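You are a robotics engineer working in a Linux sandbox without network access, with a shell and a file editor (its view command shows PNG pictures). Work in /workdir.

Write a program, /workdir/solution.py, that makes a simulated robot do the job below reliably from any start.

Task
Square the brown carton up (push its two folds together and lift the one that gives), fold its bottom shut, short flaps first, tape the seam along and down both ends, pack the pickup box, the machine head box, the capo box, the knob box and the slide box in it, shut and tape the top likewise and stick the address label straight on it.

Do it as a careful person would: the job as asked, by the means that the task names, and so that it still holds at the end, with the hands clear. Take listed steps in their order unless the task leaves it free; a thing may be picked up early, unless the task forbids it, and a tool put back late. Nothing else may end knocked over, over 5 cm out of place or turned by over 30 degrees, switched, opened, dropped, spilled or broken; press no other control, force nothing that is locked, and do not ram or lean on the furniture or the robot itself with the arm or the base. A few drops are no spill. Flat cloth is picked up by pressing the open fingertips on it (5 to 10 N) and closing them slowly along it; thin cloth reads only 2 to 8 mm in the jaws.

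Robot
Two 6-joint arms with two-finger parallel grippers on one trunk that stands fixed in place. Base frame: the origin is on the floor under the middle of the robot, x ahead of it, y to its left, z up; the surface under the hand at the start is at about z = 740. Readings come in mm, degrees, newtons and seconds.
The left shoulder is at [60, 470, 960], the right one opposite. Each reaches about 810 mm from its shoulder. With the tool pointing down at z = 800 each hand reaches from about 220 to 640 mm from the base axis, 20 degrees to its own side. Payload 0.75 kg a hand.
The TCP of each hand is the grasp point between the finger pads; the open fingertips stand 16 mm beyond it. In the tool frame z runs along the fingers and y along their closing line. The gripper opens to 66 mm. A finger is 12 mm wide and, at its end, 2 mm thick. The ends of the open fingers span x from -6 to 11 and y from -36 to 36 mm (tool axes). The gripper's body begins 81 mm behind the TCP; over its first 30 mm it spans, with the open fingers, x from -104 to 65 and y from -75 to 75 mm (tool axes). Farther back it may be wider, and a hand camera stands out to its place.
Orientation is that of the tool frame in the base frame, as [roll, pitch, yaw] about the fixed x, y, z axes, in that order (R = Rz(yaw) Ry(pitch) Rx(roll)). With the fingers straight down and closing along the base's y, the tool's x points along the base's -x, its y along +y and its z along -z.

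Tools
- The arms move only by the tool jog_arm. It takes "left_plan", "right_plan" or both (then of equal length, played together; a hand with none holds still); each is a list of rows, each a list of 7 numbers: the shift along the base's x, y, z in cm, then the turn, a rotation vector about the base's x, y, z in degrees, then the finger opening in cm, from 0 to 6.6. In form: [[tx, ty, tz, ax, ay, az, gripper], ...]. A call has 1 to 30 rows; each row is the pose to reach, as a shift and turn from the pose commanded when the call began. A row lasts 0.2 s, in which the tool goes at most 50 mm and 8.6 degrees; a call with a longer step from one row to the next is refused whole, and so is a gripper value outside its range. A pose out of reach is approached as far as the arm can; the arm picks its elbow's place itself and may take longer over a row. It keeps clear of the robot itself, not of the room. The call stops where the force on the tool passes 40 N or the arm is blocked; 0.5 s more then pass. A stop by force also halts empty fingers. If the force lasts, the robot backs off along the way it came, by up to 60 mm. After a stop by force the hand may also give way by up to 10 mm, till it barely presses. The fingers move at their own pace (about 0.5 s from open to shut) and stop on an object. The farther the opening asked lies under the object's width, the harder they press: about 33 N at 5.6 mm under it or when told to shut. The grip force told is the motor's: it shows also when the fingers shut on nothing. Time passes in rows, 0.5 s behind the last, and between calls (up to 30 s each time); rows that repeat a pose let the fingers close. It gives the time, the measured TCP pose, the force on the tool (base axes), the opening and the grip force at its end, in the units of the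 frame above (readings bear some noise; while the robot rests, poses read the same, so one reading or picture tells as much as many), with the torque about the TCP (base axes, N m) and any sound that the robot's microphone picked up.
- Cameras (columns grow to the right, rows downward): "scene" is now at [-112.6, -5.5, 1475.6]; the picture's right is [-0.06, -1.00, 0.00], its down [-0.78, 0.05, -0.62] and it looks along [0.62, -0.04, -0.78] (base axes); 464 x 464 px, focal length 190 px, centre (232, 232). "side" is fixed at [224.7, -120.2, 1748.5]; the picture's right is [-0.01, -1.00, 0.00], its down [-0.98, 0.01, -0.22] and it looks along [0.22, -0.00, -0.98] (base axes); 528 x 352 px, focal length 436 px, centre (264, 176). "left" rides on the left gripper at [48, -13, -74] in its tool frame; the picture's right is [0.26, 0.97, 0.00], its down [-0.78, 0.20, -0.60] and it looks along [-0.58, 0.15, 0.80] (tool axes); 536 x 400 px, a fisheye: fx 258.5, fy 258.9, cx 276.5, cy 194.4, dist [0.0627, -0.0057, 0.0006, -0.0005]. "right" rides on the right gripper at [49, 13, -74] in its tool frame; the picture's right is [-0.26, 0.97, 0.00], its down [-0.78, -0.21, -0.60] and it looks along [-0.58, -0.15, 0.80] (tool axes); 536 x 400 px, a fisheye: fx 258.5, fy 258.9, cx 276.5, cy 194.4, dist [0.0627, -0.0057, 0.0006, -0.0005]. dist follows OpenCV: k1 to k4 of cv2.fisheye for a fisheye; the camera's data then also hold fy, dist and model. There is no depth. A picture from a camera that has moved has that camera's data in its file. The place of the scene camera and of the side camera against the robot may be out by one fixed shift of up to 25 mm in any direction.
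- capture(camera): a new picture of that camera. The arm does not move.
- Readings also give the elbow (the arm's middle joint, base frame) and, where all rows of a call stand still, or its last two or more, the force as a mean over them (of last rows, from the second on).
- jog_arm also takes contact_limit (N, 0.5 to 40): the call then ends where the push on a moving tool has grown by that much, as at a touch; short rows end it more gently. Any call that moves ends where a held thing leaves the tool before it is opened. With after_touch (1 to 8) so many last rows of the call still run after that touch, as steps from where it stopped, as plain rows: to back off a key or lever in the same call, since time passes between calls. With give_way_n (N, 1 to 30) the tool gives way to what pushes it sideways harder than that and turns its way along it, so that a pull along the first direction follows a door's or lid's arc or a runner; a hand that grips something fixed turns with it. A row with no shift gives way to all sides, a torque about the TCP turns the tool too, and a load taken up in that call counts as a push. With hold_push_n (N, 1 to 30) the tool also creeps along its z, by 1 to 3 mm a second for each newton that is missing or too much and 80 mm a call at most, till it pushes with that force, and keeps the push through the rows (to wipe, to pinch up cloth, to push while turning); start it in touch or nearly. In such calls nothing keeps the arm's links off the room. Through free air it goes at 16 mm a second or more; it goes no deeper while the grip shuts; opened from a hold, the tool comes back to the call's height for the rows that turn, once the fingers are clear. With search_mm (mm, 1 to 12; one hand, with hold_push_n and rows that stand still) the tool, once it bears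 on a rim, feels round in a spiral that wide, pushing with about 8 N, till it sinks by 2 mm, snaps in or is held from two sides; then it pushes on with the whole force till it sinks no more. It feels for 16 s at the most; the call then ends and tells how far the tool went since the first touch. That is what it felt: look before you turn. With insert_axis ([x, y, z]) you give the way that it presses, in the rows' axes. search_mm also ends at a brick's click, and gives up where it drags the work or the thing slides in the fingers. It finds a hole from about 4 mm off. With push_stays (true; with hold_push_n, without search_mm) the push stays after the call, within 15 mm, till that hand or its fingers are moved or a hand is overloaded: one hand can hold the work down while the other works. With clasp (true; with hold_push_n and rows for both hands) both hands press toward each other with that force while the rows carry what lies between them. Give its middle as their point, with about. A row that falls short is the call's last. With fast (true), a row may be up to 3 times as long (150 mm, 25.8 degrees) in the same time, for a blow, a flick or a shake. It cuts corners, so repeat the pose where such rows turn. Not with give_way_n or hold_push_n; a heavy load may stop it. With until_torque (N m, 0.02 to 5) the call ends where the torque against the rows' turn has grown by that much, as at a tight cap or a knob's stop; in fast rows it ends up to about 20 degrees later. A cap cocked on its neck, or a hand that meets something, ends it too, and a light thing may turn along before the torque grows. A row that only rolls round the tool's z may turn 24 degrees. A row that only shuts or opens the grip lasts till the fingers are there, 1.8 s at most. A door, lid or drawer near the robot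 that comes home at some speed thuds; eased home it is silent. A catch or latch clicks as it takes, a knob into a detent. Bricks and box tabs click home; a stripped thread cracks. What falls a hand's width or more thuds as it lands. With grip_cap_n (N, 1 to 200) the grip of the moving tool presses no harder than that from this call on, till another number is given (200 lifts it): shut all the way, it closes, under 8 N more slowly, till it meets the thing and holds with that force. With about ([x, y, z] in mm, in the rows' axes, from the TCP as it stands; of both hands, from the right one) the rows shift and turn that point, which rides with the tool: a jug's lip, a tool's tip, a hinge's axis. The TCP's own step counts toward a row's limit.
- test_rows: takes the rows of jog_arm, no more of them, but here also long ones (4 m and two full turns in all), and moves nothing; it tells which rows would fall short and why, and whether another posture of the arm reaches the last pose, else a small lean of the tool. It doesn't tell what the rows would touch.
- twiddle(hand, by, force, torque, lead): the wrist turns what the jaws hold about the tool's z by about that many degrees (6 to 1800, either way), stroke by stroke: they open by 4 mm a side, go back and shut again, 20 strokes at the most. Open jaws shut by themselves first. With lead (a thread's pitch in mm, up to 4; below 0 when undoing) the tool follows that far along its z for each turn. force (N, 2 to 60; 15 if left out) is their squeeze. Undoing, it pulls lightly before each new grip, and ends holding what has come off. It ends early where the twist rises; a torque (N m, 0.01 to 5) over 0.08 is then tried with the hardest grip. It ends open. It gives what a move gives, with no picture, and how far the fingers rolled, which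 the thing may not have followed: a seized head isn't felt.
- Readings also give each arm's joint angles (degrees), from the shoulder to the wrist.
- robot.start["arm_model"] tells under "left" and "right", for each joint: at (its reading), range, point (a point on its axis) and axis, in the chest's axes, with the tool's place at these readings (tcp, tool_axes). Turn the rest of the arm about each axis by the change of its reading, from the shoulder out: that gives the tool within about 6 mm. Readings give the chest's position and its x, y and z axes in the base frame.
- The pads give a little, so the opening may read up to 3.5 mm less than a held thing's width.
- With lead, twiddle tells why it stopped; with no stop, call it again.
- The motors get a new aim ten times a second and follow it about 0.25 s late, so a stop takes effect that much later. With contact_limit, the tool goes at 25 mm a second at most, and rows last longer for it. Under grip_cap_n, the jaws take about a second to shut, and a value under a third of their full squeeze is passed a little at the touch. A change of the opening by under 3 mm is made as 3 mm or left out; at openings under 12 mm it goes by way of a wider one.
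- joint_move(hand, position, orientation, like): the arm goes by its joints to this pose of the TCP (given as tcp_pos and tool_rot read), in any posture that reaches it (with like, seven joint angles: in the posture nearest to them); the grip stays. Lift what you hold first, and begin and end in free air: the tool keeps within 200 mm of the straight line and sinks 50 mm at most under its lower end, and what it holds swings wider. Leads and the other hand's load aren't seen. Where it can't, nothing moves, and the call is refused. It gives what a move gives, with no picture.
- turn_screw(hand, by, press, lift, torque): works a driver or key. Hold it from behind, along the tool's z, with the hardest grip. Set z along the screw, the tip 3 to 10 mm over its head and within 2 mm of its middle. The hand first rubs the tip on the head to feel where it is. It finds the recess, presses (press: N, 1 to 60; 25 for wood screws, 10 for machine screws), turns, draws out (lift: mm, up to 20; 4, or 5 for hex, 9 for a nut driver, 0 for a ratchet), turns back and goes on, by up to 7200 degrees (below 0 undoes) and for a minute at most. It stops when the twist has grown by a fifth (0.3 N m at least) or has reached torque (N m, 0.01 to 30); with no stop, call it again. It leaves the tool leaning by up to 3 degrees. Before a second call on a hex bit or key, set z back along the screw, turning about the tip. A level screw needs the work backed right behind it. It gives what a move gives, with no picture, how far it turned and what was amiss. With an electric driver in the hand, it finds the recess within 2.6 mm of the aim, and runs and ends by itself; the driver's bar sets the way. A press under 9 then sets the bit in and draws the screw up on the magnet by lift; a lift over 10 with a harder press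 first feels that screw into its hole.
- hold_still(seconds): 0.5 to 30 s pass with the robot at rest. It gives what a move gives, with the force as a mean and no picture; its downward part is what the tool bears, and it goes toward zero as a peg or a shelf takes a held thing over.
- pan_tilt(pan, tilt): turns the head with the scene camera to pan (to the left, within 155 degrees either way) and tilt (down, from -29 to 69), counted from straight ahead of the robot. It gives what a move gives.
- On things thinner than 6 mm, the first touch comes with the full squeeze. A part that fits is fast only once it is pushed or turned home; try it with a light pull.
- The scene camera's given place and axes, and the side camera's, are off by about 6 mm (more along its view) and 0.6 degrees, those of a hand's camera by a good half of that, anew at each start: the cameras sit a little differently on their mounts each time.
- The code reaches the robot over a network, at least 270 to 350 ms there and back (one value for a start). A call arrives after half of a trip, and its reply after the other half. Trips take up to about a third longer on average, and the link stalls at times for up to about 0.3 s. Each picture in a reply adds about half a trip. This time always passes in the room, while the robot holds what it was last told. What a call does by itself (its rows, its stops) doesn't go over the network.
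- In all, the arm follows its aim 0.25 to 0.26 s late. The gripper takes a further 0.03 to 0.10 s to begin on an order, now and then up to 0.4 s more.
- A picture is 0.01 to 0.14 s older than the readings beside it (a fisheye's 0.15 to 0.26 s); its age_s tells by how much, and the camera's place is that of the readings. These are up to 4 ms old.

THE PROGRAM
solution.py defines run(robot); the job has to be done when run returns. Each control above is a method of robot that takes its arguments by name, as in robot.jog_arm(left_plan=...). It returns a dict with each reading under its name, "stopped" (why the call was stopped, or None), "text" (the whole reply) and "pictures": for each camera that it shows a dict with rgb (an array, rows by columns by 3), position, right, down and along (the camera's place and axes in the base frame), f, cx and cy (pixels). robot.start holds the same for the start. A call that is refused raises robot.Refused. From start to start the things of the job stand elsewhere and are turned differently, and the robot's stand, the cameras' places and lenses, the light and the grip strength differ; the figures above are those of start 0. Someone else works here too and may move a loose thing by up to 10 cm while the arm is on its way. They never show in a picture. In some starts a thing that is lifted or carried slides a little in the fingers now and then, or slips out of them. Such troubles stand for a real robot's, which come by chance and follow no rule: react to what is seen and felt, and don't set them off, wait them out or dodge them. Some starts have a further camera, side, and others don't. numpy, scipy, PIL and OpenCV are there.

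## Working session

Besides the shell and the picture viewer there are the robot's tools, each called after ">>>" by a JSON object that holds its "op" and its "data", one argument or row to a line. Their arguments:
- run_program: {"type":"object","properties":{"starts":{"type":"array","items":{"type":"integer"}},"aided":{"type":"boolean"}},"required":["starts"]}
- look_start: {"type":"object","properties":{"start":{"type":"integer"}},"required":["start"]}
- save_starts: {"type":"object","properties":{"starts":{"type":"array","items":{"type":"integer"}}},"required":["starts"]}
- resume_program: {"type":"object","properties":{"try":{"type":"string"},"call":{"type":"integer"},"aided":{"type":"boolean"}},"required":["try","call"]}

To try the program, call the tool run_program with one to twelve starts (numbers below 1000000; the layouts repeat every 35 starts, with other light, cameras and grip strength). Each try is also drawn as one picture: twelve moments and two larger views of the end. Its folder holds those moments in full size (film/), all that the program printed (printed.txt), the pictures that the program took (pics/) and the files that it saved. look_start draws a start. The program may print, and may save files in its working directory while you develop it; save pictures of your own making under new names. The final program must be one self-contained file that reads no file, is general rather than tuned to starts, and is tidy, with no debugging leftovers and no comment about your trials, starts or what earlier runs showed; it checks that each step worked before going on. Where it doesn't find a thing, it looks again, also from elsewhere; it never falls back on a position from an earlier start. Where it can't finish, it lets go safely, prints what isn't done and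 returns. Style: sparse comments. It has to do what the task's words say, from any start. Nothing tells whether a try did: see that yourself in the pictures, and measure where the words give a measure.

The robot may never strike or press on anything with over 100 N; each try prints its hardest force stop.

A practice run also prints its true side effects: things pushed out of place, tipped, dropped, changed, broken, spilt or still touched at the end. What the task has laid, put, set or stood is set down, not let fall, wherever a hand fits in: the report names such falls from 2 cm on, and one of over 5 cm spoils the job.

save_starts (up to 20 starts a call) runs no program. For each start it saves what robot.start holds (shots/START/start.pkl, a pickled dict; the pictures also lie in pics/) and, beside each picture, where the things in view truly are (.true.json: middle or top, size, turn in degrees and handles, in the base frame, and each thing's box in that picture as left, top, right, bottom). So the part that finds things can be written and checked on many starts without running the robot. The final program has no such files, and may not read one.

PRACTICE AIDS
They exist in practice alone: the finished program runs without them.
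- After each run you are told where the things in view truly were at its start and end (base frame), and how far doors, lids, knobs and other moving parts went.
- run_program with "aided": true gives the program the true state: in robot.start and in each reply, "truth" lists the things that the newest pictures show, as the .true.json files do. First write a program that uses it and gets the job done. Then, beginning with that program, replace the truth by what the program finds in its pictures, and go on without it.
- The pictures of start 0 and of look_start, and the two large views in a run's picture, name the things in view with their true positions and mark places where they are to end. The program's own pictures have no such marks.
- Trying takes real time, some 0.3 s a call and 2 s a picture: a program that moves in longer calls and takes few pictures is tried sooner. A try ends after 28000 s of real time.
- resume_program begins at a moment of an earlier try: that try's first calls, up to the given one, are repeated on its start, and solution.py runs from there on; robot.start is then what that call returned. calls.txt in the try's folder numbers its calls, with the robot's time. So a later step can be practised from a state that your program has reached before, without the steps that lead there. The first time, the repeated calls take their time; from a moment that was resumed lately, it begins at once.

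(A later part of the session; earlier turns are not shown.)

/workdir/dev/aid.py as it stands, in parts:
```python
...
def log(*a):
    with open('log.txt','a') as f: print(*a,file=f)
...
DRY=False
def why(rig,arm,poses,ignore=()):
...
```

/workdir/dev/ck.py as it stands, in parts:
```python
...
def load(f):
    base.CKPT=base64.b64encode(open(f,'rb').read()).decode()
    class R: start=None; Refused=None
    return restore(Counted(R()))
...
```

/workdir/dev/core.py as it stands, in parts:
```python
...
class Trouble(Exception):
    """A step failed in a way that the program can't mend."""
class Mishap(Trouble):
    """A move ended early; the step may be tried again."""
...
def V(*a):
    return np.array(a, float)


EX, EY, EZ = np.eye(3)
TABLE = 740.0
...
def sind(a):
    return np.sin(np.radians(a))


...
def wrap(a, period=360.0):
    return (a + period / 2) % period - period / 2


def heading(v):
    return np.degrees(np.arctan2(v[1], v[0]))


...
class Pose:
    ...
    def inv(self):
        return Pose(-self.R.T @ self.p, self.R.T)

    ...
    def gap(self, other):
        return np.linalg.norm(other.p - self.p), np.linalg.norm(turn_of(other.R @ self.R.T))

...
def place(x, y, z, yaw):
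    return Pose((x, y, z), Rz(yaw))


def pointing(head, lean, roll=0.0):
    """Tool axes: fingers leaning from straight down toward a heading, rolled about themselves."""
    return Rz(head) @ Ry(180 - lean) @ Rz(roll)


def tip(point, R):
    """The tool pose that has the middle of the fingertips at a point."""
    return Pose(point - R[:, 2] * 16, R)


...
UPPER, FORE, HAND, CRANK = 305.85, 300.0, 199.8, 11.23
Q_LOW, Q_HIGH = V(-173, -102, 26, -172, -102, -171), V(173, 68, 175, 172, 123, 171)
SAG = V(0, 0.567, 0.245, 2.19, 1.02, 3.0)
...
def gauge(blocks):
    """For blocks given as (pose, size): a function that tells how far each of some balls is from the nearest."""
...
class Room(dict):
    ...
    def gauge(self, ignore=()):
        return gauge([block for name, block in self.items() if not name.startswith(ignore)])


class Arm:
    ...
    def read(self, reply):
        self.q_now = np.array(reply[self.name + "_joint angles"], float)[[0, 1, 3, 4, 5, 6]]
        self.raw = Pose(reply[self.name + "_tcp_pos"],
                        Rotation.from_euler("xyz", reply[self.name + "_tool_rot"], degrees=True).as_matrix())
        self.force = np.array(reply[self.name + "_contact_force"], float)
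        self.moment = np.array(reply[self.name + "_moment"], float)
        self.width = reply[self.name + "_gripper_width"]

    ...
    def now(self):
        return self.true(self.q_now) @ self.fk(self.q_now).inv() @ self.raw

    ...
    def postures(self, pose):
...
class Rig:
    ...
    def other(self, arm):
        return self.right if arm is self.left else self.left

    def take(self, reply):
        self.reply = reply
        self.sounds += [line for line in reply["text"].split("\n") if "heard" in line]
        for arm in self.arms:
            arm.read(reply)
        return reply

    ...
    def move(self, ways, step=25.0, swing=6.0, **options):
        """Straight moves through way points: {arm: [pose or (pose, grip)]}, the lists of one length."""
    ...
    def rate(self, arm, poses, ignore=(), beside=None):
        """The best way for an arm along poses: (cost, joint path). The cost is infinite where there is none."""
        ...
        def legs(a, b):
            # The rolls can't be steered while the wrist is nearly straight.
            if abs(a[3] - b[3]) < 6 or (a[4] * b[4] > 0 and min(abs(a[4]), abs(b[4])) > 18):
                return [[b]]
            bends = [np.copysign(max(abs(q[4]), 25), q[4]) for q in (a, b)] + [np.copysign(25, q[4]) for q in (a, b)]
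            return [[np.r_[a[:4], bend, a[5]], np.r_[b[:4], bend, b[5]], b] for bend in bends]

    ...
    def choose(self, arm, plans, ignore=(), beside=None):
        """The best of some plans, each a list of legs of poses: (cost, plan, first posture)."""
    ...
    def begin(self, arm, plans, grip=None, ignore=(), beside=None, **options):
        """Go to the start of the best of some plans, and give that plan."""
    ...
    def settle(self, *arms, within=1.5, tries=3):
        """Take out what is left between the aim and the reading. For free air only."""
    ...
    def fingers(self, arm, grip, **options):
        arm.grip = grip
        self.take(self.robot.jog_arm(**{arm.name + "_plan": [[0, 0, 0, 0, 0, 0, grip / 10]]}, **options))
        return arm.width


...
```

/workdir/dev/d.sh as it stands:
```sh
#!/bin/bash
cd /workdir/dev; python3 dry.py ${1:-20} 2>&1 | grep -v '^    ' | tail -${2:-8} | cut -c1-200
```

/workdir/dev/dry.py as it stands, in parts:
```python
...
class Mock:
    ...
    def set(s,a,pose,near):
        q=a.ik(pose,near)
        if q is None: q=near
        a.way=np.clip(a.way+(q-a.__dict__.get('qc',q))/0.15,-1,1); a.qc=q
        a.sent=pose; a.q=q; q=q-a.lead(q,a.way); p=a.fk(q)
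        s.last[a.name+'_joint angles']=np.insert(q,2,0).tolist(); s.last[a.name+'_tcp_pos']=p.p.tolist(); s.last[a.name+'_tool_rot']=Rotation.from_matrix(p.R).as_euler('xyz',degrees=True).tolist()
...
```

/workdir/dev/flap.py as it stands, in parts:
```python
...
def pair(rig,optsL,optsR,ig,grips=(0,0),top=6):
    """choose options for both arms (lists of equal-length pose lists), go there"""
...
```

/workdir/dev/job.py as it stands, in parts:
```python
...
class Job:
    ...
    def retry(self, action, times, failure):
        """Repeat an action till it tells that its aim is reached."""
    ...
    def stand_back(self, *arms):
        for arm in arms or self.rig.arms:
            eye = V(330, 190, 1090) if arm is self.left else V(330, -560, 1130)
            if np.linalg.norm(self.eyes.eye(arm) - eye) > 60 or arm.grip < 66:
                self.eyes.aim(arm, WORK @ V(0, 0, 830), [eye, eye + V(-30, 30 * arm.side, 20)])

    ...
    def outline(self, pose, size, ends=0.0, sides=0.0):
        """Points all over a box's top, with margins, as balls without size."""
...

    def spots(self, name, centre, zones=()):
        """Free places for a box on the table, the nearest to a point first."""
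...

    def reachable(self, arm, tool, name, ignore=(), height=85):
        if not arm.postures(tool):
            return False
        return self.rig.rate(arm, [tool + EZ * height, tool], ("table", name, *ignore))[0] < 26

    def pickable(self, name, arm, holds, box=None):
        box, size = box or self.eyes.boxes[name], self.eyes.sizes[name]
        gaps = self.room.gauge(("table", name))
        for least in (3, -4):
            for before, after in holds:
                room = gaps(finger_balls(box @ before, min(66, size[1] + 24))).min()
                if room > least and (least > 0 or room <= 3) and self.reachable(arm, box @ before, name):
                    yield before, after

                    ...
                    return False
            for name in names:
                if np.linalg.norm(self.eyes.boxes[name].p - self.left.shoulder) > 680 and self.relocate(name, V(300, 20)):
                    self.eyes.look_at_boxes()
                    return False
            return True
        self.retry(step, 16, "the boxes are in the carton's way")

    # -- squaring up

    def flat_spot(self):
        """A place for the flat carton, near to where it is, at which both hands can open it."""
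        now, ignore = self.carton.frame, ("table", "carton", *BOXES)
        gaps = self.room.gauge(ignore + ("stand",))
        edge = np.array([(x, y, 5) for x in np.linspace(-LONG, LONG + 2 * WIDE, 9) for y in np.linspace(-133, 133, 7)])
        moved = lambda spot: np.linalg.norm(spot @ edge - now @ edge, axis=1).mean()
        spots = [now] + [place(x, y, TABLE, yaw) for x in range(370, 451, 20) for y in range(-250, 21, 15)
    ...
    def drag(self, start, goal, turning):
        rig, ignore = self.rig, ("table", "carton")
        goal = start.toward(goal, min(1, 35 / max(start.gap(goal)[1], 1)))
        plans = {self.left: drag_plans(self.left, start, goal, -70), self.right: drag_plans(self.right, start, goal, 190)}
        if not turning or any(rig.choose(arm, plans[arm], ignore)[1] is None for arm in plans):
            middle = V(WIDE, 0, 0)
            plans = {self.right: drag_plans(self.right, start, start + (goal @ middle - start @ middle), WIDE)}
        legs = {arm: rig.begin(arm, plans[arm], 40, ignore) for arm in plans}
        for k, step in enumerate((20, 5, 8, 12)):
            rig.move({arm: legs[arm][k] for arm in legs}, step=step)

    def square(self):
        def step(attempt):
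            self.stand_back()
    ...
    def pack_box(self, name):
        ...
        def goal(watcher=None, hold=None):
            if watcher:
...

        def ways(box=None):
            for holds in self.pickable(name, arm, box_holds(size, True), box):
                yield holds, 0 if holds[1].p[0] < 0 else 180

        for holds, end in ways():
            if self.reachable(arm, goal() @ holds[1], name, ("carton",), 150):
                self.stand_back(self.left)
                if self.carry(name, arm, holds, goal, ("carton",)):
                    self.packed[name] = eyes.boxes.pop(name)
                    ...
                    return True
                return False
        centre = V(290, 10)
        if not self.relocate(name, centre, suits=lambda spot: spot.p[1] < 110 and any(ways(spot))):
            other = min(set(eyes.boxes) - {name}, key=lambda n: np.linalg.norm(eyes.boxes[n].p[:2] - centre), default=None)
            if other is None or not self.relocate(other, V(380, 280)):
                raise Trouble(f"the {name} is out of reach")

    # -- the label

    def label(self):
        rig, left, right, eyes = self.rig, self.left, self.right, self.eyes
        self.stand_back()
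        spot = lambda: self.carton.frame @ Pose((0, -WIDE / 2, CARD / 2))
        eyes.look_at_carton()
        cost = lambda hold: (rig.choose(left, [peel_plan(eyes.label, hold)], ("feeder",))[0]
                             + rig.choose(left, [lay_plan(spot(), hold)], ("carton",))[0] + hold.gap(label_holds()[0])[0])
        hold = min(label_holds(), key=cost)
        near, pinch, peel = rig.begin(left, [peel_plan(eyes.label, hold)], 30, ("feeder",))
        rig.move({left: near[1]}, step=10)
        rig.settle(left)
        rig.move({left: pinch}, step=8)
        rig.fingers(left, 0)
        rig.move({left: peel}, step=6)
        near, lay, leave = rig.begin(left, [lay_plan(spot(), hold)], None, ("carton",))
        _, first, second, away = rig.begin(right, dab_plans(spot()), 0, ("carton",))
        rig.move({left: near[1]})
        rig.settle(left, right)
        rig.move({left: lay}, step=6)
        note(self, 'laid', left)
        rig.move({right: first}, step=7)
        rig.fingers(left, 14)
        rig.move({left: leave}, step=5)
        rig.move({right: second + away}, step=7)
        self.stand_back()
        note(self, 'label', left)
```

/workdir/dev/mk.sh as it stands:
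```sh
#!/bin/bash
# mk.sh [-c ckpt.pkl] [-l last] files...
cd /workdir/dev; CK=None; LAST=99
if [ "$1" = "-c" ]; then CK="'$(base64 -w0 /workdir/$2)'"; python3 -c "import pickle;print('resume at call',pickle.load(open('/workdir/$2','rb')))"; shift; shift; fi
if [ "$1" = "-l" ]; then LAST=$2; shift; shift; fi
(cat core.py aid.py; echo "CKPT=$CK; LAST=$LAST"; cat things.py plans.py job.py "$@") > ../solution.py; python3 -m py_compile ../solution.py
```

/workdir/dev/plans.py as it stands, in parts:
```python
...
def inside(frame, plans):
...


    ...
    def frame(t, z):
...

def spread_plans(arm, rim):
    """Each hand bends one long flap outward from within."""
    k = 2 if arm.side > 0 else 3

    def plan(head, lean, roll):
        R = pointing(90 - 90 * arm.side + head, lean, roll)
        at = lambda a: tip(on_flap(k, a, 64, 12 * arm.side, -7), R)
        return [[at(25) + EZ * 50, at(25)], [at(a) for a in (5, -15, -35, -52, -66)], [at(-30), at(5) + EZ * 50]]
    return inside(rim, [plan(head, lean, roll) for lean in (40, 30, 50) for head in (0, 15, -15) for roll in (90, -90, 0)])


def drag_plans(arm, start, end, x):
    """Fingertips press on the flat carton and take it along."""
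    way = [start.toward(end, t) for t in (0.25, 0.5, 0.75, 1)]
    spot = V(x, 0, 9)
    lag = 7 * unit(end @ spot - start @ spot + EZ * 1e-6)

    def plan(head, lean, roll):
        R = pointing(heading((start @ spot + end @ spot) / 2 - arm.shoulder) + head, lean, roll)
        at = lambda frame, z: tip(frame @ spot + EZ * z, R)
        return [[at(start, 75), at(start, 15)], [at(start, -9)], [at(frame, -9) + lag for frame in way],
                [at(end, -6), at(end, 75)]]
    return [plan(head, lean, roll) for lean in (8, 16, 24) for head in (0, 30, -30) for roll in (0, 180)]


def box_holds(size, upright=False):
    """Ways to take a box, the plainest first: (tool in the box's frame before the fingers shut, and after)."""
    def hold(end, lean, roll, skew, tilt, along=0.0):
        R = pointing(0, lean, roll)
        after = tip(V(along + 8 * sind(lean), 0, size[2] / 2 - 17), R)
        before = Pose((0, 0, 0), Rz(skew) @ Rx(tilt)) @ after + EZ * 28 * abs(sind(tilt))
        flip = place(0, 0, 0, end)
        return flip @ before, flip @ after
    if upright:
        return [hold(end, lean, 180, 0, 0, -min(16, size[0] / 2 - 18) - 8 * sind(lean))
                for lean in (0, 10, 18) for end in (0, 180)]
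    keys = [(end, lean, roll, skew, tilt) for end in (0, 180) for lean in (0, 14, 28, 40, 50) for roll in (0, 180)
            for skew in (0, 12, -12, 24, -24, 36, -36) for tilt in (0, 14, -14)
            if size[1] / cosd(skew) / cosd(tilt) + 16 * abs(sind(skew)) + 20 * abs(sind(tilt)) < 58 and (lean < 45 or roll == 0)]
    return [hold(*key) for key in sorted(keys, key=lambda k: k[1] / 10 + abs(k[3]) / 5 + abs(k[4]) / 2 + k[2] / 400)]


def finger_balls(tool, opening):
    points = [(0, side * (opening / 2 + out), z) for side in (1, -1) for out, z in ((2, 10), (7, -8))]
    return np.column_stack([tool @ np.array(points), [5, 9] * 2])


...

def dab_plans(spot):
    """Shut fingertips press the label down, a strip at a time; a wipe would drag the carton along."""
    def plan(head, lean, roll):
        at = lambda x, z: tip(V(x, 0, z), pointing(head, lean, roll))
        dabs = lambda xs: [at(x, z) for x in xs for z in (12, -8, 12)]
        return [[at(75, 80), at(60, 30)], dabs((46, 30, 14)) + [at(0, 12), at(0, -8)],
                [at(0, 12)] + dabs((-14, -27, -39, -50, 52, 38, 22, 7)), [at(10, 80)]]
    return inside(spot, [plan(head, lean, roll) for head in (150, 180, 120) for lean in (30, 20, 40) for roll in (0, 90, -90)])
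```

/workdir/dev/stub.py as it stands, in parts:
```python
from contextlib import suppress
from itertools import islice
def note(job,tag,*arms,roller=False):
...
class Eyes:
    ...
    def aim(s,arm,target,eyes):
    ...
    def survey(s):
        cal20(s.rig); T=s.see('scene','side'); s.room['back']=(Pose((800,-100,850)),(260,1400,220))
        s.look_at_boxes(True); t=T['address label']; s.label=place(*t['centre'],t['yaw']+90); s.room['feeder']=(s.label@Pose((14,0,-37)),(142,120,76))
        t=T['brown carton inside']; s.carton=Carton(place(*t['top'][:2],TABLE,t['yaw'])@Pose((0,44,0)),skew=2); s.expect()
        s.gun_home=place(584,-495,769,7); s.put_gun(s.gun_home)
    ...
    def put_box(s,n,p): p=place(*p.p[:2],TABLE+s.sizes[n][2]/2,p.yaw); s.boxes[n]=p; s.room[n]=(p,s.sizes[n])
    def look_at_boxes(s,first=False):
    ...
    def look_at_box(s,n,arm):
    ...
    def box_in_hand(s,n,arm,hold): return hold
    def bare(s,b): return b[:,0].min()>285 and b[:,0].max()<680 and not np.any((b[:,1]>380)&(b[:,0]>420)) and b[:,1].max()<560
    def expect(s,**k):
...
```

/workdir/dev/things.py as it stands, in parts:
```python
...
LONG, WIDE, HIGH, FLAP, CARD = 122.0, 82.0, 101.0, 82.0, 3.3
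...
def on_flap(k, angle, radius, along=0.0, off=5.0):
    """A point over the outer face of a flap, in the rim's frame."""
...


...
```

```bash
cd /workdir/dev; python3 - <<'E'
s=open('plans.py').read()
old=s[s.index("def box_holds(size"):s.index("def finger_balls")]
new='''def box_holds(size, packing=False):
    """Ways to take a box across its width, the plainest first, as the tool in the box's frame."""
    most = min(16, size[0] / 2 - 18)
    if packing:
        keys = [(lean, 180, -most) for lean in (0, 10, 18)]
    else:
        keys = [(lean, roll, 8 * sind(lean)) for lean in (0, 14, 28, 40) for roll in (0, 180)]
        keys += [(40, 0, -most / 2), (50, 0, 6), (50, 0, -most / 2)]
    return [place(0, 0, 0, end) @ tip(V(x, 0, size[2] / 2 - 17), pointing(0, lean, roll))
            for lean, roll, x in keys for end in (0, 180)]


def swivel_plan(box, size, by, end, R):
    """Shut fingers push one end of a box round: (plan, where the box gets to)."""
    pivot, side = box @ V(-end * size[0] / 4, 0, 0), -end * np.sign(by)

    def at(t, off, z=17):
        point = box.turned(EZ * by * t, pivot) @ V(end * (size[0] / 2 - 13), side * (size[1] / 2 + off), 0)
        return tip(V(*point[:2], TABLE + z), R)
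    return [[at(0, 16, 100), at(0, 16, 45)], [at(0, 16)] + [at(t, 3) for t in np.linspace(0, 1, 5)],
            [at(1, 12), at(1, 12, 100)]], box.turned(EZ * by, pivot)


'''
s=s.replace(old,new); open('plans.py','w').write(s)
s=open('job.py').read()
old=s[s.index("    def pickable(self"):s.index("    # -- squaring up")]
new='''    def pickable(self, name, arm, box=None, packing=False):
        """The holds by which an arm can take a box, those with room for the fingers first."""
        box, size = box or self.eyes.boxes[name], self.eyes.sizes[name]
        gaps = self.room.gauge(("table", name))
        rooms = [(gaps(finger_balls(box @ hold, min(66, size[1] + 24))).min(), hold) for hold in box_holds(size, packing)]
        for room, hold in sorted(rooms, key=lambda pair: pair[0] < 3):
            if room > -4 and self.reachable(arm, box @ hold, name):
                yield hold

    def carry(self, name, arm, hold, goal, ignore=()):
        """Take a box and set it down where goal() tells. False where it lies elsewhere than was thought."""
        size, box, rig = self.eyes.sizes[name], self.eyes.boxes[name], self.rig
        rig.begin(arm, [[[box @ hold + EZ * 85, box @ hold]]], min(66, size[1] + 24), ("table", name))
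        rig.settle(arm)
        seen = self.eyes.look_at_box(name, arm)
        if seen is None or seen.gap(box)[0] > 25 or seen.gap(box)[1] > 20:
            return False
        rig.move({arm: seen @ hold + EZ * 32})
        rig.settle(arm)
        rig.move({arm: seen @ hold}, step=8)
        if DRY: globals()["HELD"] = size[1]
        width = rig.fingers(arm, 0)
        note(self, 'gripped ' + name, arm)
        if not size[1] - 7 < width < size[1] + 6:
            rig.fingers(arm, 66)
            raise Mishap(f"the {name} isn't gripped")
        del self.room[name]
        arm.load = 0.1
        arm.cargo = np.column_stack([hold.inv() @ (V(-1, 0, 1)[:, None] * EX * (size[0] - size[1]) / 2), [size[1] * 0.65] * 3])
        try:
            rig.move({arm: arm.aim + EZ * 85}, step=16, carrying=True)
            tool = goal() @ hold
            rig.begin(arm, [[[tool + EZ * (935 - tool.p[2] if ignore else 70), tool + EZ * 20]]], None,
                      ("table", *ignore), carrying=True)
            rig.settle(arm)
            if arm.width < size[1] - 9:
                raise Mishap(f"the {name} slipped out")
            tool = goal(arm) @ self.eyes.box_in_hand(name, arm, hold)
            rig.move({arm: tool + EZ * 22}, step=12, carrying=True)
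            rig.settle(arm)
            note(self, 'over', arm)
            rig.move({arm: tool - EZ * 2}, step=5, carrying=True)
            note(self, 'down', arm)
        finally:
            if arm.width < size[1] - 9 or arm.now.p[2] < TABLE + 110:
                arm.load, arm.cargo = 0.0, np.zeros((0, 4))
        self.eyes.put_box(name, arm.now @ hold.inv())
        rig.fingers(arm, min(66, size[1] + 16))
        rig.move({arm: arm.aim + EZ * (935 - arm.aim.p[2] if ignore else 70)}, step=15)
        return True

    def relocate(self, name, centre, zones=(), suits=None):
        """Move a box to a free place on the table with whichever arm can."""
        suits = suits or (lambda spot: any(self.pickable(name, self.left, spot)))
        for arm in self.rig.arms:
            holds = list(islice(self.pickable(name, arm), 6))
            for spot in islice(self.spots(name, centre, zones), 400) if holds else ():
                hold = next((hold for hold in holds if self.reachable(arm, spot @ hold, name, height=70)), None)
                if hold and suits(spot):
                    log('relocate', name, arm.name, self.eyes.boxes[name].p, spot.p, spot.yaw)
                    self.stand_back(self.rig.other(arm))
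                    self.carry(name, arm, hold, lambda *_: spot)
                    return True
        return False

    def swivel(self, name):
        """Turn a box that neither hand can take."""
        box, size, rig = self.eyes.boxes[name], self.eyes.sizes[name], self.rig
        gaps = self.room.gauge(("table", name))
        for by, end, arm, lean in product((25, -25, 40, -40, 55, -55, 70, -70), (1, -1), rig.arms, (30, 42, 52)):
            R = pointing(heading(box.p - arm.shoulder), lean)
            plan, turned = swivel_plan(box, size, by, end, R)
            if (gaps(self.outline(turned, size) - V(0, 0, size[2] - 12, 0)).min() > 2
                    and gauge([self.room[name]])(np.array([(*plan[1][0] @ V(0, 0, z), 7) for z in (10, -5, -20)])).min() > 0
                    and rig.choose(arm, [plan], ("table", name))[0] < 30
                    and any(self.pickable(name, arm, turned.turned(-EZ * np.copysign(8, by), turned.p)))):
                log('swivel', name, arm.name, by, end, lean)
                self.stand_back(rig.other(arm))
                rig.begin(arm, [plan], 66, ("table", name))
                rig.settle(arm)
                seen = self.eyes.look_at_box(name, arm)
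                if seen and seen.gap(box)[0] < 15:
                    near, push, leave = swivel_plan(seen, size, by, end, R)[0]
                    rig.move({arm: (near[1], 0)})
                    rig.settle(arm)
                    rig.move({arm: push + leave}, step=7)
                    self.eyes.put_box(name, turned)
                return True
        return False

    def clear(self, zones):
        """Bring the boxes out of some zones and within the left hand's reach."""
        def step(_):
            self.eyes.look_at_boxes()
            gaps = gauge(zones)
            room = {name: gaps(self.outline(box, self.eyes.sizes[name])).min() for name, box in self.eyes.boxes.items()}
            far = [name for name in room if not any(self.pickable(name, self.left))]
            names = [name for name in sorted(room, key=room.get, reverse=True) if room[name] < 0 or name in far]
            log('in the way', names, far)
            return not (any(self.relocate(name, V(380, 260), zones) for name in names)
                        or any(self.relocate(name, V(300, 20)) for name in far)
                        or any(self.swivel(name) for name in far))
        self.retry(step, 20, "the boxes are in the carton's way")

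'''
s=s.replace(old,new)
s=s.replace('''            for holds in self.pickable(name, arm, box_holds(size, True), box):
                yield holds, 0 if holds[1].p[0] < 0 else 180

        for holds, end in ways():
            if self.reachable(arm, goal() @ holds[1], name, ("carton",), 150):
                self.stand_back(self.left)
                if self.carry(name, arm, holds, goal, ("carton",)):''','''            for hold in self.pickable(name, arm, box, True):
                yield hold, 0 if hold.p[0] < 0 else 180

        for hold, end in ways():
            if self.reachable(arm, goal() @ hold, name, ("carton",), 150):
                self.stand_back(self.left)
                if self.carry(name, arm, hold, goal, ("carton",)):''')
s=s.replace('''        legs = {arm: rig.begin(arm, plans[arm], 40, ignore) for arm in plans}
        for k, step in enumerate((20, 5, 8, 12)):
            rig.move({arm: legs[arm][k] for arm in legs}, step=step)
''','''        legs = {arm: rig.begin(arm, plans[arm], 40, ignore) for arm in plans}
        for k, step in enumerate((20, 5, 8, 12)):
            rig.move({arm: legs[arm][k] for arm in legs}, step=step)
            note(self, f'drag{k}', *legs)
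        self.eyes.expect(frame=goal)
''')
s=s.replace('''            plans = {self.right: drag_plans(self.right, start, start + (goal @ middle - start @ middle), WIDE)}
''','''            goal = start + (goal @ middle - start @ middle)
            plans = {self.right: drag_plans(self.right, start, goal, WIDE)}
''')
open('job.py','w').write(s)
s=open('stub.py').read()
s=s.replace("import islice","import islice, product").replace("(Pose((800,-100,850)),(260,1400,220))","(Pose((840,-100,850)),(260,1400,220))")
open('stub.py','w').write(s)
E
./mk.sh stub.py && time ./d.sh; grep -v begin /tmp/dry/log.txt | cut -c1-130 | grep -v '^\(over\|down\|gripped\|drag\)' | head -40
```

```text
Traceback (most recent call last):
  File "/workdir/dev/dry.py", line 48, in <module>
  File "/workdir/solution.py", line 1544, in run
  File "/workdir/solution.py", line 1382, in tape
  File "/workdir/solution.py", line 1370, in return_gun
  File "/workdir/solution.py", line 473, in begin
<run_path>.Mishap: the right arm can't work at [ 535. -520.  771.]
===== 0 find the things t 0.0 call 0
CHECKPOINT 1 0
===== 1 make room t 0.0 call 0
flat spot 41.960685824210614 [ 448.8 -114.4  740. ] -72.0 [450. -70. 740.] -88.0
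in the way ['machine head box', 'slide box', 'knob box'] ['slide box']
relocate machine head box left [428. 164. 756.] [375. 255. 756.] 90.0
in the way ['slide box', 'knob box'] ['slide box']
relocate knob box left [588.  58. 754.] [315. 315. 754.] 90.0
in the way ['slide box'] ['slide box']
CHECKPOINT 2 32
===== 2 square the carton up t 90.40000000000002 call 32
touch t109 l e[0.3 0.4 0.4] F[ 0.5 -0.5 -0.3] w40 r e[ 0.  -0.1 -0. ] F[-0.3  1.1 -0.7] w66  | C[449, -114, 742] yaw-72 tilt0 bbf=
lifted t117 l e[0.3 0.4 0.4] F[ 0.5 -0.5 -0.3] w40 r e[-0.  -0.2 -0. ] F[-0.3  1.1 -0.7] w66  | C[449, -114, 742] yaw-72 tilt0 bbf
swung t125 l e[ 4.   5.4 17.1] F[ 0.5 -0.5 -0.3] w40 r e[ 0.  -0.  -0.1] F[-0.3  1.1 -0.7] w66  | C[449, -114, 742] yaw-72 tilt0 b
cradled t172 l e[-0.3 -0.2 -0.4] F[ 0.5 -0.5 -0.3] w40 r e[-0.  0.  0.] F[-0.3  1.1 -0.7] w45  | C[449, -114, 742] yaw-72 tilt0 bb
creased t191 l e[-0.  -0.  -0.1] F[ 0.5 -0.5 -0.3] w40 r e[-0.  0.  0.] F[-0.3  1.1 -0.7] w45  | C[449, -114, 742] yaw-72 tilt0 bb
CHECKPOINT 3 64
===== 3 stand it bottom up t 213.0000000000002 call 64
upended t235 r e[0.  0.  0.1] F[-0.3  1.1 -0.7] w40  | C[449, -114, 742] yaw-72 tilt0 bbf=0 btf=0 fbf=0 ftf=0 lbf=0 ltf=0 lw=2 
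CHECKPOINT 4 74
===== 4 fold the bottom shut t 244.60000000000025 call 74
short flaps t262 l e[ 2.7 -0.9  4.2] F[ 0.1 -0.7 -0.3] w66 r e[-0. -0.  0.] F[ 0.5  1.  -0.7] w66  | C[449, -114, 742] yaw-72 tilt
wedge t266 l e[ 2.7 -0.9  4.2] F[ 0.1 -0.7 -0.3] w66 r e[ 0. -0.  0.] F[ 0.5  1.  -0.7] w66  | C[449, -114, 742] yaw-72 tilt0 bbf=
near flap t282 l e[ 0. -0.  0.] F[ 0.1 -0.7 -0.3] w66 r e[ 0. -0.  0.] F[ 0.5  1.  -0.7] w66  | C[449, -114, 742] yaw-72 tilt0 bbf
far flap t298 l e[ 0. -0.  0.] F[ 0.1 -0.7 -0.3] w66 r e[ 0. -0.  0.] F[ 0.5  1.  -0.7] w40  | C[449, -114, 742] yaw-72 tilt0 bbf=
CHECKPOINT 5 91
===== 5 tape the bottom t 313.8999999999999 call 91
gun gripped t331 r e[0.4 0.3 0.2] F[ 0.5  1.  -0.7] w40  | C[449, -114, 742] yaw-72 tilt0 bbf=0 btf=0 fbf=0 ftf=0 lbf=0 ltf=0 lw=2
span t354 l e[-0.  0.  0.] F[ 0.1 -0.7 -0.3] w66  | C[449, -114, 742] yaw-72 tilt0 bbf=0 btf=0 fbf=0 ftf=0 lbf=0 ltf=0 lw=2 
tape t359 r e[-0.2 -0.1  2.3] F[ 0.5  1.  -0.7] w40 roller[138.2   0.7 -45.9] 0rip  | C[449, -114, 742] yaw-72 tilt0 bbf=0 btf=0 f
tape t360 r e[-0.2 -0.1  2.2] F[ 0.5  1.  -0.7] w40 roller[114.2   0.8 -46. ] 0rip  | C[449, -114, 742] yaw-72 tilt0 bbf=0 btf=0 f
tape t363 r e[-0.3 -0.3  2.6] F[ 0.5  1.  -0.7] w40 roller[114.1   0.7   2.4] 0rip  | C[449, -114, 742] yaw-72 tilt0 bbf=0 btf=0 f
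tape t365 r e[-0.1  0.1  1. ] F[ 0.5  1.  -0.7] w40 roller[118.1   0.6  15. ] 0rip  | C[449, -114, 742] yaw-72 tilt0 bbf=0 btf=0 f
tape t366 r e[-0.1  0.1  1. ] F[ 0.5  1.  -0.7] w40 roller[118.    0.6  25. ] 0rip  | C[449, -114, 742] yaw-72 tilt0 bbf=0 btf=0 f
tape t368 r e[-0.4 -0.4  2.3] F[ 0.5  1.  -0.7] w40 roller[106.    0.6  26.1] 0rip  | C[449, -114, 742] yaw-72 tilt0 bbf=0 btf=0 f
tape t369 r e[-0.6 -0.2  2.4] F[ 0.5  1.  -0.7] w40 roller[101.5   1.    9.4] 0rip  | C[449, -114, 742] yaw-72 tilt0 bbf=0 btf=0 f
tape t374 r e[-0.2 -0.3  2.1] F[ 0.5  1.  -0.7] w40 roller[15.   0.7  8. ] 0rip  | C[449, -114, 742] yaw-72 tilt0 bbf=0 btf=0 fbf=
steady t386 l e[-0.  0. -0.] F[ 0.1 -0.7 -0.3] w40  | C[449, -114, 742] yaw-72 tilt0 bbf=0 btf=0 fbf=0 ftf=0 lbf=0 ltf=0 lw=2 
tape t391 r e[ 0.1 -1.2  4.4] F[ 0.5  1.  -0.7] w40 roller[-40.1   0.9  10.5] 0rip  | C[449, -114, 742] yaw-72 tilt0 bbf=0 btf=0 f
tape t397 r e[0.3 0.3 1.2] F[ 0.5  1.  -0.7] w40 roller[-99.5   1.    7.3] 0rip  | C[449, -114, 742] yaw-72 tilt0 bbf=0 btf=0 fbf=
real	0m32.596s
user	0m31.834s
sys	0m0.253s
```

```bash
cd /workdir/dev; sed -i 's/(Pose((840,-100,850)),(260,1400,220))/(Pose((850,-125,850)),(260,470,220))/' stub.py; cat > t1.py <<'E'
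def run(robot):
    job=Job(robot); job.survey(); rig=job.rig; name='slide box'; self=job
    box, size = self.eyes.boxes[name], self.eyes.sizes[name]
    gaps = self.room.gauge(("table", name)); arm=rig.right
    for by, end, lean in product((40, -40, 55, -55, 70, -70), (1, -1), (42,52)):
        R = pointing(heading(box.p - arm.shoulder), lean)
        plan, turned = swivel_plan(box, size, by, end, R)
        print(by,end,lean,round(gaps(self.outline(turned, size) - V(0, 0, size[2] - 12, 0)).min()), round(gauge([self.room[name]])(np.array([(*plan[1][0] @ V(0, 0, z), 7) for z in (10, -5, -20)])).min()),rig.choose(arm, [plan], ("table", name))[0],any(self.pickable(name, arm, turned.turned(-EZ * np.copysign(8, by), turned.p))),turned.p)
E
./mk.sh stub.py t1.py && ./d.sh 20 30
```

```text
40 1 42 18 13 14.899731316670827 False [628.1 -47.9 756. ]
40 1 52 18 14 inf False [628.1 -47.9 756. ]
40 -1 42 -2 -5 inf False [613.9 -68.1 756. ]
40 -1 52 -2 -8 inf False [613.9 -68.1 756. ]
-40 1 42 6 -5 inf False [609.1 -61.2 756. ]
-40 1 52 6 -8 inf False [609.1 -61.2 756. ]
-40 -1 42 30 13 24.643721961327618 False [632.9 -54.8 756. ]
-40 -1 52 30 14 inf False [632.9 -54.8 756. ]
55 1 42 19 13 17.54102460009229 False [628.7 -43.3 756. ]
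55 1 52 19 14 inf False [628.7 -43.3 756. ]
55 -1 42 -4 -5 inf False [613.3 -72.7 756. ]
55 -1 52 -4 -8 inf False [613.3 -72.7 756. ]
-55 1 42 -4 -5 inf True [604.5 -60.2 756. ]
-55 1 52 -4 -8 inf True [604.5 -60.2 756. ]
-55 -1 42 28 13 27.261682547708833 False [637.5 -55.8 756. ]
-55 -1 52 28 14 inf False [637.5 -55.8 756. ]
70 1 42 23 13 inf False [628.1 -38.6 756. ]
70 1 52 23 14 inf False [628.1 -38.6 756. ]
70 -1 42 -3 -5 inf True [613.9 -77.4 756. ]
70 -1 52 -3 -8 inf True [613.9 -77.4 756. ]
-70 1 42 -4 -5 inf True [600.4 -58.  756. ]
-70 1 52 -4 -8 inf True [600.4 -58.  756. ]
-70 -1 42 28 13 inf False [641.6 -58.  756. ]
-70 -1 52 28 14 inf False [641.6 -58.  756. ]
dry ok, clock 0
```

```bash
cd /workdir/dev; cat > t1.py <<'E'
def run(robot):
    job=Job(robot); job.survey(); rig=job.rig; name='slide box'; self=job
    box, size = self.eyes.boxes[name], self.eyes.sizes[name]; arm=rig.right
    print(self.room['carton'][0].p,self.room['carton'][1])
    for yaw in (0,15,30):
      b=place(628.7,-43.3,756,yaw)
      for lean,roll in ((36,0),(40,0),(45,0),(45,180)):
        t=b@tip(V(-8,0,-1),pointing(0,lean,roll)); print(yaw,lean,roll,round(rig.rate(arm,[t+EZ*85,t],('table',name))[0],1)); why(rig,arm,[t+EZ*85,t],('table',name))
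E
./mk.sh stub.py t1.py && ./d.sh 20 50
```

```text
[ 474.2 -192.3  744.5] [411.9 269.    9.7]
0 36 0 inf
no posture; wrist dist 610.9693002179639
0 40 0 inf
cannot follow from [ 44.6  63.4  33.3 -29.7  55.6  55. ]
cannot follow from [  44.6   63.4   33.3  150.3  -59.  -125. ]
0 45 0 inf
cannot follow from [ 45.5  60.4  41.9 -37.9  49.4  63.2]
cannot follow from [  45.5   60.4   41.9  142.1  -52.8 -116.8]
0 45 180 inf
cannot follow from [  45.5   60.4   41.9  -37.9   49.4 -116.8]
cannot follow from [ 45.5  60.4  41.9 142.1 -52.8  63.2]
15 36 0 inf
[ 41.   57.9  42.6 -17.6  46.6  34.3] [ 41.   65.7  43.7 -21.1  38.4  39.2] slack 2 jerk 2 {}
[  41.    57.9   42.6  162.4  -50.  -145.7] [  41.    65.7   43.7  158.9  -41.8 -140.8] slack 2 jerk 2 {}
15 40 0 11.5
[ 41.5  55.2  49.7 -23.3  39.7  40.1] [ 41.5  63.6  49.8 -28.8  32.2  47. ] slack 4 jerk 2 {'carton': 21}
[  41.5   55.2   49.7  156.7  -43.1 -139.9] [  41.5   63.6   49.8  151.2  -35.6 -133. ] slack 4 jerk 2 {'carton': 21}
15 45 0 18.2
[ 42.2  53.   56.5 -33.   32.6  49.6] [ 42.2  62.1  55.7 -42.   26.3  60.1] slack 6 jerk 3 {'carton': 12}
[  42.2   53.    56.5  147.   -36.  -130.4] [  42.2   62.1   55.7  138.   -29.7 -119.9] slack 6 jerk 3 {'carton': 12}
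15 45 180 18.9
[  42.2   53.    56.5  -33.    32.6 -130.4] [  42.2   62.1   55.7  -42.    26.3 -119.9] slack 6 jerk 3 {'carton': 13}
[ 42.2  53.   56.5 147.  -36.   49.6] [ 42.2  62.1  55.7 138.  -29.7  60.1] slack 6 jerk 3 {'carton': 13}
30 36 0 10.4
[37.7 54.4 49.3 -4.5 38.9 10.6] [37.7 62.5 50.3 -6.3 30.  12.9] slack 6 jerk 3 {}
30 40 0 8.7
[37.8 52.  55.9 -7.2 30.9 13.3] [ 37.8  60.6  56.1 -10.7  22.3  17.3] slack 7 jerk 2 {'carton': 21}
30 45 0 18.6
[ 38.1  49.9  62.7 -12.9  21.7  19. ] [ 38.1  59.2  61.9 -21.4  13.6  28. ] slack 9 jerk 3 {'carton': 12}
[  38.1   49.9   62.7  167.1  -25.1 -161. ] [  38.1   59.2   61.9  158.6  -17.1 -152. ] slack 5 jerk 3 {'carton': 12}
30 45 180 20.2
[  38.1   49.9   62.7  -12.9   21.7 -161. ] [  38.1   59.2   61.9  -21.4   13.6 -152. ] slack 9 jerk 3 {'carton': 13}
[ 38.1  49.9  62.7 167.1 -25.1  19. ] [ 38.1  59.2  61.9 158.6 -17.1  28. ] slack 5 jerk 3 {'carton': 13}
dry ok, clock 0
```

```bash
cd /workdir/dev; python3 -c "
import pickle
s=pickle.load(open('../shots/20/start.pkl','rb'))
print([j['range'] for j in s['arm_model']['left']['joints']] if 'joints' in s['arm_model']['left'] else s['arm_model']['left'])"
```

```text
{'at': [50.92, 11.92, 0.0, 77.93, -0.02, 90.75, 50.8], 'range': [[-175.0, 175.0], [-104.0, 70.0], [0.0, 0.0], [2.0, 178.0], [-175.0, 175.0], [-105.0, 126.0], [-175.0, 175.0]], 'point': [[60.0, 470.0, -48.0], [60.0, 470.0, 0.0], [60.0, 470.0, 0.0], [135.8, 376.7, 281.2], [261.9, 221.4, 281.8], [324.9, 143.8, 282.0], [324.2, 144.7, 177.3]], 'axis': [[0.0, 0.0, -1.0], [0.7763, 0.6304, 0.0], [0.0, 0.0, 0.0], [0.7763, 0.6304, 0.0], [-0.6304, 0.7763, -0.0026], [0.7763, 0.6304, 0.0003], [0.0064, -0.0084, 0.9999]], 'slides': [False, False, False, False, False, False, False], 'tcp': [323.7, 145.5, 82.3], 'tool_axes':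 [[-1.0, 0.0012, 0.0056], [0.0013, 1.0, 0.0084], [-0.0056, 0.0084, -0.9999]]}
```

```bash
cd /workdir/dev; sed -i 's/V(173, 68, 175/V(173, 71, 175/' core.py; python3 - <<'E'
s=open('job.py').read()
old=s[s.index("    def swivel(self, name):"):s.index("    def clear(self, zones):")]
new='''    def swivel(self, name):
        """Turn a box that neither hand can take till it points at a shoulder."""
        box, size, rig = self.eyes.boxes[name], self.eyes.sizes[name], self.rig
        gaps = self.room.gauge(("table", name))
        for rest, arm in product((5, 20, 35, 50), sorted(rig.arms, key=lambda a: np.linalg.norm(box.p - a.shoulder))):
            head = heading(box.p - arm.shoulder)
            for end, lean in product((1, -1), (30, 38, 45)):
                off = wrap(head - box.yaw - 90 + 90 * end)
                by, R = off - np.copysign(rest, off), pointing(head, lean)
                plan, turned = swivel_plan(box, size, by, end, R)
                if (rest + 12 < abs(off) < 110 and gaps(self.outline(turned, size) - V(0, 0, size[2] - 12, 0)).min() > 0
                        and rig.choose(arm, [plan], ("table", name))[0] < 35):
                    log('swivel', name, arm.name, by, end, lean)
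                    self.stand_back(rig.other(arm))
                    rig.begin(arm, [plan], 66, ("table", name))
                    rig.settle(arm)
                    seen = self.eyes.look_at_box(name, arm)
                    if seen and seen.gap(box)[0] < 12:
                        near, push, leave = swivel_plan(seen, size, by, end, R)[0]
                        rig.move({arm: (near[1], 0)})
                        rig.settle(arm)
                        rig.move({arm: push + leave}, step=7)
                        self.eyes.put_box(name, turned)
                    return True
        return False

'''
s=s.replace(old,new); open('job.py','w').write(s)
s=open('plans.py').read()
s=s.replace("keys += [(40, 0, -most / 2), (50, 0, 6), (50, 0, -most / 2)]","keys += [(40, 0, -most / 2), (45, 0, -most / 2), (45, 180, -most / 2), (50, 0, -most / 2)]")
open('plans.py','w').write(s)
E
./mk.sh stub.py && time ./d.sh; grep -v begin /tmp/dry/log.txt | cut -c1-130 | grep  '^\(===\|reloc\|swivel\|in the\|MISH\|STOP\|TRAV\)' | head -60
```

```text
trying again: the left arm can't work at [ 326. -228.  968.]
trying again: the left arm can't work at [ 326. -228.  968.]
Traceback (most recent call last):
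  File "/workdir/dev/dry.py", line 48, in <module>
  File "/workdir/solution.py", line 1545, in run
  File "/workdir/solution.py", line 1294, in spread
  File "/workdir/solution.py", line 955, in retry
<run_path>.Trouble: the flaps don't stay open
===== 0 find the things t 0.0 call 0
===== 1 make room t 0.0 call 0
in the way ['machine head box', 'slide box', 'knob box'] ['slide box']
relocate machine head box left [428. 164. 756.] [375. 255. 756.] 90.0
in the way ['slide box', 'knob box'] ['slide box']
relocate knob box left [588.  58. 754.] [315. 315. 754.] 90.0
in the way ['slide box'] ['slide box']
swivel slide box right 86.29366641841784 1 45
in the way ['slide box'] ['slide box']
relocate slide box right [626.1 -33.9 756. ] [315.  15. 756.] 90.0
in the way ['slide box'] []
relocate slide box left [315.4  15.6 756. ] [450. 195. 756.] 0.0
in the way [] []
===== 2 square the carton up t 164.00000000000023 call 66
===== 3 stand it bottom up t 289.3000000000001 call 99
===== 4 fold the bottom shut t 320.89999999999986 call 109
===== 5 tape the bottom t 390.1999999999994 call 126
===== 6 turn it on its side t 515.3999999999984 call 170
===== 7 stand it upright t 571.4999999999983 call 181
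===== 8 spread the flaps t 598.399999999998 call 190
MISHAP the left arm can't work at [ 326. -228.  968.]
MISHAP the left arm can't work at [ 326. -228.  968.]
MISHAP the left arm can't work at [ 326. -228.  968.]
MISHAP the left arm can't work at [ 326. -228.  968.]
real	0m34.714s
user	0m34.056s
sys	0m0.160s
```

```bash
cd /workdir/dev; python3 - <<'E'
s=open('plans.py').read()
old=s[s.index("def spread_plans"):s.index("def drag_plans")]
new='''def spread_plans(arm, rim):
    """Each hand bends one long flap outward from within."""
    k, along, heads = (2, -65, (-15, 0, -30)) if arm.side > 0 else (3, -35, (150, 165, 135))

    def plan(head, lean, roll):
        R = pointing(head, lean, roll)
        at = lambda a: tip(on_flap(k, a, 64, along, -7), R)
        return [[at(25) + EZ * 50, at(25)], [at(a) for a in (5, -15, -35, -52, -66)], [at(-30), at(5) + EZ * 50]]
    return inside(rim, [plan(head, lean, roll) for lean in (45, 35, 55) for head in heads for roll in (90, -90, 0)])


'''
s=s.replace(old,new); open('plans.py','w').write(s)
E
cp /tmp/dry/ck_8.pkl ../v/dry8.pkl; ./mk.sh -c v/dry8.pkl stub.py && time ./d.sh; cut -c1-130 /tmp/dry/log.txt | grep  '^\(===\|reloc\|swivel\|in the\|MISH\|STOP\|TRAV\|begin\)' | head -70
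```

```text
resume at call 190
  File "/workdir/solution.py", line 949, in retry
  File "/workdir/solution.py", line 1421, in <lambda>
  File "/workdir/solution.py", line 1442, in pack_box
  File "/workdir/solution.py", line 1022, in carry
  File "/workdir/solution.py", line 474, in begin
  File "/workdir/solution.py", line 441, in travel
  File "/workdir/solution.py", line 436, in route
<run_path>.Trouble: the right arm finds no free way
===== 8 spread the flaps t 598.399999999998 call 190
begin left 0.7 [0] 27 [ 69.9  37.4  64.3  -5.3  34.  -79.7]
begin right 1.2 [0] 27 [ 27.6  14.8 101.9  55.   56.9 -10.3]
begin left 0.7 [0] 20 [ 38.8   3.4  94.   34.6  61.6 -54.7]
begin right 1.7 [0] 20 [ -25.    -9.3  100.3   35.1  101.3 -107.2]
===== 9 pack the boxes t 629.6999999999978 call 197
relocate pickup box left [465. 287. 759.] [330.  30. 759.] 90.0
begin left 3.0 [0] 1 [ 23.6  25.2  93.3   1.3  61.9 127.1]
begin left 21.7 [0] 1 [ 57.7  39.1  71.9   1.3  69.4 149.2]
begin left 2.4 [0] 20 [  38.8    3.4   94.  -145.4  -61.   125.3]
begin right 11.0 [0] 1 [ 61.8  53.8  41.3   3.3  82.9 -29.5]
begin right 1.1 [0] 1 [ 36.   15.7  93.2   3.3  69.1 -95.3]
relocate capo box left [327. 122. 753.] [405. 345. 753.] 119.99999999999999
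begin right 1.0 [0] 20 [ -25.    -9.3  100.3   35.1  101.3 -107.2]
begin left 2.4 [0] 1 [51.7 25.1 96.1  1.3 59.2 -2.8]
begin left 18.4 [0] 1 [ 19.2  16.2 114.7   1.3  49.6 -39.3]
relocate machine head box left [375. 255. 756.] [330.  45. 756.] 90.0
begin left 2.7 [0] 1 [ 33.5  15.7 110.2   1.3  54.5 125. ]
begin left 7.4 [0] 1 [ 56.8  37.1  76.8   1.3  66.5 148.3]
begin left 2.4 [0] 20 [  38.8    3.4   94.  -145.4  -61.   125.3]
begin right 23.3 [0] 1 [ 62.5  59.7  31.    3.3  87.3 -28.9]
begin right 2.1 [0] 1 [46.8 16.3 92.4  3.3 69.4 95.5]
relocate capo box left [405.  344.9 753. ] [315.  30. 753.] 90.0
begin right 2.1 [6] 20 [-42.1 -24.2 122.8  51.4  90.4 149.9]
begin left 2.4 [0] 1 [ 19.2  14.3 113.9   1.3  52.2 140.7]
begin left 13.4 [0] 1 [ 59.2  38.5  75.5   1.3  66.5 150.6]
begin left 2.4 [0] 20 [  38.8    3.4   94.  -145.4  -61.   125.3]
begin right 5.5 [0] 1 [ 63.2  52.1  47.    3.3  78.9 -28.2]
begin right 2.1 [0] 1 [46.8 16.3 92.4  3.3 69.4 95.5]
relocate knob box left [312.5 317.5 754. ] [315.  30. 754.] 90.0
begin right 2.1 [6] 20 [-42.1 -24.2 122.8  51.4  90.4 149.9]
begin left 2.4 [0] 1 [ 30.2   3.  129.9   1.3  47.5 121.7]
begin left 13.7 [0] 1 [ 59.2  38.3  75.4   1.3  66.8 150.6]
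begin left 2.4 [0] 20 [  38.8    3.4   94.  -145.4  -61.   125.3]
begin right 8.2 [0] 1 [ 62.9  50.3  50.    3.3  77.7 -28.4]
real	0m3.738s
user	0m3.887s
sys	0m0.034s
```

```bash
cd /workdir/dev; python3 - <<'E'
s=open('job.py').read()
s=s.replace("935 - ","968 - ")
s=s.replace('''    def reachable(self, arm, tool, name, ignore=(), height=85):
        if not arm.postures(tool):
            return False
        return self.rig.rate(arm, [tool + EZ * height, tool], ("table", name, *ignore))[0] < 26
''','''    def reachable(self, arm, tool, name, limit=28, ignore=(), height=85):
        return bool(arm.postures(tool)) and self.rig.rate(arm, [tool + EZ * height, tool], ("table", name, *ignore))[0] < limit
''')
s=s.replace("def pickable(self, name, arm, box=None, packing=False):","def pickable(self, name, arm, box=None, limit=28, packing=False):")
s=s.replace("if room > -4 and self.reachable(arm, box @ hold, name):","if room > -4 and self.reachable(arm, box @ hold, name, limit):")
s=s.replace("suits = suits or (lambda spot: any(self.pickable(name, self.left, spot)))","suits = suits or (lambda spot: any(self.pickable(name, self.left, spot, 16)))")
s=s.replace("if self.reachable(arm, spot @ hold, name, height=70)","if self.reachable(arm, spot @ hold, name, 22)")
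old=s[s.index("        def ways(box=None):"):s.index("    # -- the label")]
new='''        for hold in self.pickable(name, arm, packing=True):
            end = 0 if hold.p[0] < 0 else 180
            if self.reachable(arm, goal() @ hold, name, ignore=("carton",), height=180):
                self.stand_back(self.left)
                if self.carry(name, arm, hold, goal, ("carton",)):
                    self.packed[name] = eyes.boxes.pop(name)
                    del self.room[name]
                    return True
                return False
        # The left hand brings it, or else a box that is in the way, to where the right hand can take it.
        centre = V(295, 5)
        others = sorted(set(eyes.boxes) - {name}, key=lambda other: np.linalg.norm(eyes.boxes[other].p[:2] - centre))
        hand_over = lambda limit: self.relocate(
            name, centre, suits=lambda spot: spot.p[1] < 90 and any(self.pickable(name, arm, spot, limit, True)))
        if not (hand_over(12) or any(self.relocate(other, V(380, 300)) for other in others
                                     if np.linalg.norm(eyes.boxes[other].p[:2] - centre) < 140) or hand_over(24)):
            raise Trouble(f"the {name} is out of reach")

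'''
s=s.replace(old,new); open('job.py','w').write(s)
s=open('stub.py').read()
s=s.replace("b[:,0].min()>285","b[:,0].min()>262")
open('stub.py','w').write(s)
E
./mk.sh -c v/dry8.pkl stub.py && time ./d.sh; cut -c1-130 /tmp/dry/log.txt | grep  '^\(===\|reloc\|swivel\|in the\|MISH\|STOP\|TRAV\|begin\)' | sed 's/\] [0-9]* \[.*//' | tr '\n' ';' | sed 's/begin //g; s/;relocate/\nrelocate/g; s/;==/\n==/g'
```

```text
resume at call 190
arms close 11 right [299.   40.9 898.1]
Traceback (most recent call last):
  File "/workdir/dev/dry.py", line 48, in <module>
  File "/workdir/solution.py", line 1543, in run
  File "/workdir/solution.py", line 1468, in label
  File "/workdir/solution.py", line 473, in begin
<run_path>.Mishap: the right arm can't work at [ 354. -224.  938.]
===== 8 spread the flaps t 598.399999999998 call 190;left 0.7 [0;right 1.2 [0;left 0.7 [0;right 1.7 [0
===== 9 pack the boxes t 629.6999999999978 call 197
relocate pickup box left [465. 287. 759.] [300.  15. 759.] 90.0;left 3.0 [0;left 15.4 [0;left 2.4 [0;right 4.1 [0;right 1.1 [0
relocate machine head box left [375. 255. 756.] [300.  15. 756.] 90.0;right 1.0 [0;left 2.4 [0;left 15.4 [0;left 2.4 [0;right 4.1 [0;right 2.0 [0
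relocate capo box left [327. 122. 753.] [300.   0. 753.] 90.0;right 2.1 [6;left 23.8 [0;left 2.3 [0;left 0.5 [0;right 13.9 [0;right 2.1 [0
relocate knob box left [312.5 317.5 754. ] [300.  15. 754.] 0.0;right 2.1 [6;left 3.2 [0;left 14.4 [0;left 2.2 [0;right 19.1 [0;right 3.5 [0
relocate slide box left [450. 195. 756.] [285.   0. 756.] 90.0;right 2.1 [6;left 1.5 [0;left 18.6 [0;left 2.4 [0;right 7.5 [0;right 1.1 [0
===== 10 fold the top shut t 1014.8999999999958 call 327;right 1.0 [0;left 2.6 [1;right 1.5 [0;left 3.0 [10;left 1.0 [10;right 0.7 [3;left 1.1 [0;right 1.4 [0
===== 11 tape the top t 1095.9999999999973 call 346;right 8.4 [2;right 6.1 [2;right 2.0 [0;left 1.5 [0;left 7.1 [0;left 5.7 [0;left 2.0 [0;right 3.7 [0
===== 12 stick the label on t 1224.7000000000019 call 391;right 2.3 [0;left 1.7 [0;left 2.2 [0;right inf None 27 None;
real	0m3.676s
user	0m3.806s
sys	0m0.048s
```

```bash
cd /workdir/dev; python3 - <<'E'
s=open('plans.py').read()
old=s[s.index("def dab_plans"):]
new='''def dab_plans(spot, xs):
    """Shut fingertips press the label down, a strip at a time; a wipe would drag the carton along."""
    def plan(head, lean, roll):
        at = lambda x, z: tip(V(x, 0, z), pointing(head, lean, roll))
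        return [[at(xs[0] + 25, 70), at(xs[0], 25)], [at(x, z) for x in xs for z in (12, -8, 12)][:-1], [at(xs[-1], 70)]]
    return inside(spot, [plan(head, lean, roll) for head in (150, 180, 120) for lean in (30, 20, 40) for roll in (0, 90, -90)])
'''
s=s.replace(old,new); open('plans.py','w').write(s)
s=open('job.py').read()
old=s[s.index("        _, first, second, away = rig.begin(right, dab_plans"):]
new='''        rig.move({left: near[1]})
        rig.settle(left)
        rig.move({left: lay}, step=6)
        note(self, 'laid', left)
        near, dabs, _ = rig.begin(right, dab_plans(spot(), (46, 30, 14, 0)), 0, ("carton",))
        rig.move({right: near[1]})
        rig.settle(right)
        rig.move({right: dabs}, step=7)
        rig.fingers(left, 14)
        rig.move({left: leave}, step=5)
        rig.move({right: right.aim + EZ * 25})
        self.stand_back(left)
        near, dabs, leave = rig.begin(right, dab_plans(spot(), (-7, -17, -28, -39, -50, 7, 22, 38, 52)), 0, ("carton",))
        rig.move({right: near[1:] + dabs + leave}, step=7)
        self.stand_back()
        note(self, 'label', left)
'''
s=s.replace(old,new); s=s.replace("eye = V(330, 190, 1090)","eye = V(340, 240, 1090)"); open('job.py','w').write(s)
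E
./mk.sh stub.py && time ./d.sh; ./mk.sh -l 3 stub.py
```

```text
dry ok, clock 1315
real	0m31.532s
user	0m31.602s
sys	0m0.114s
```

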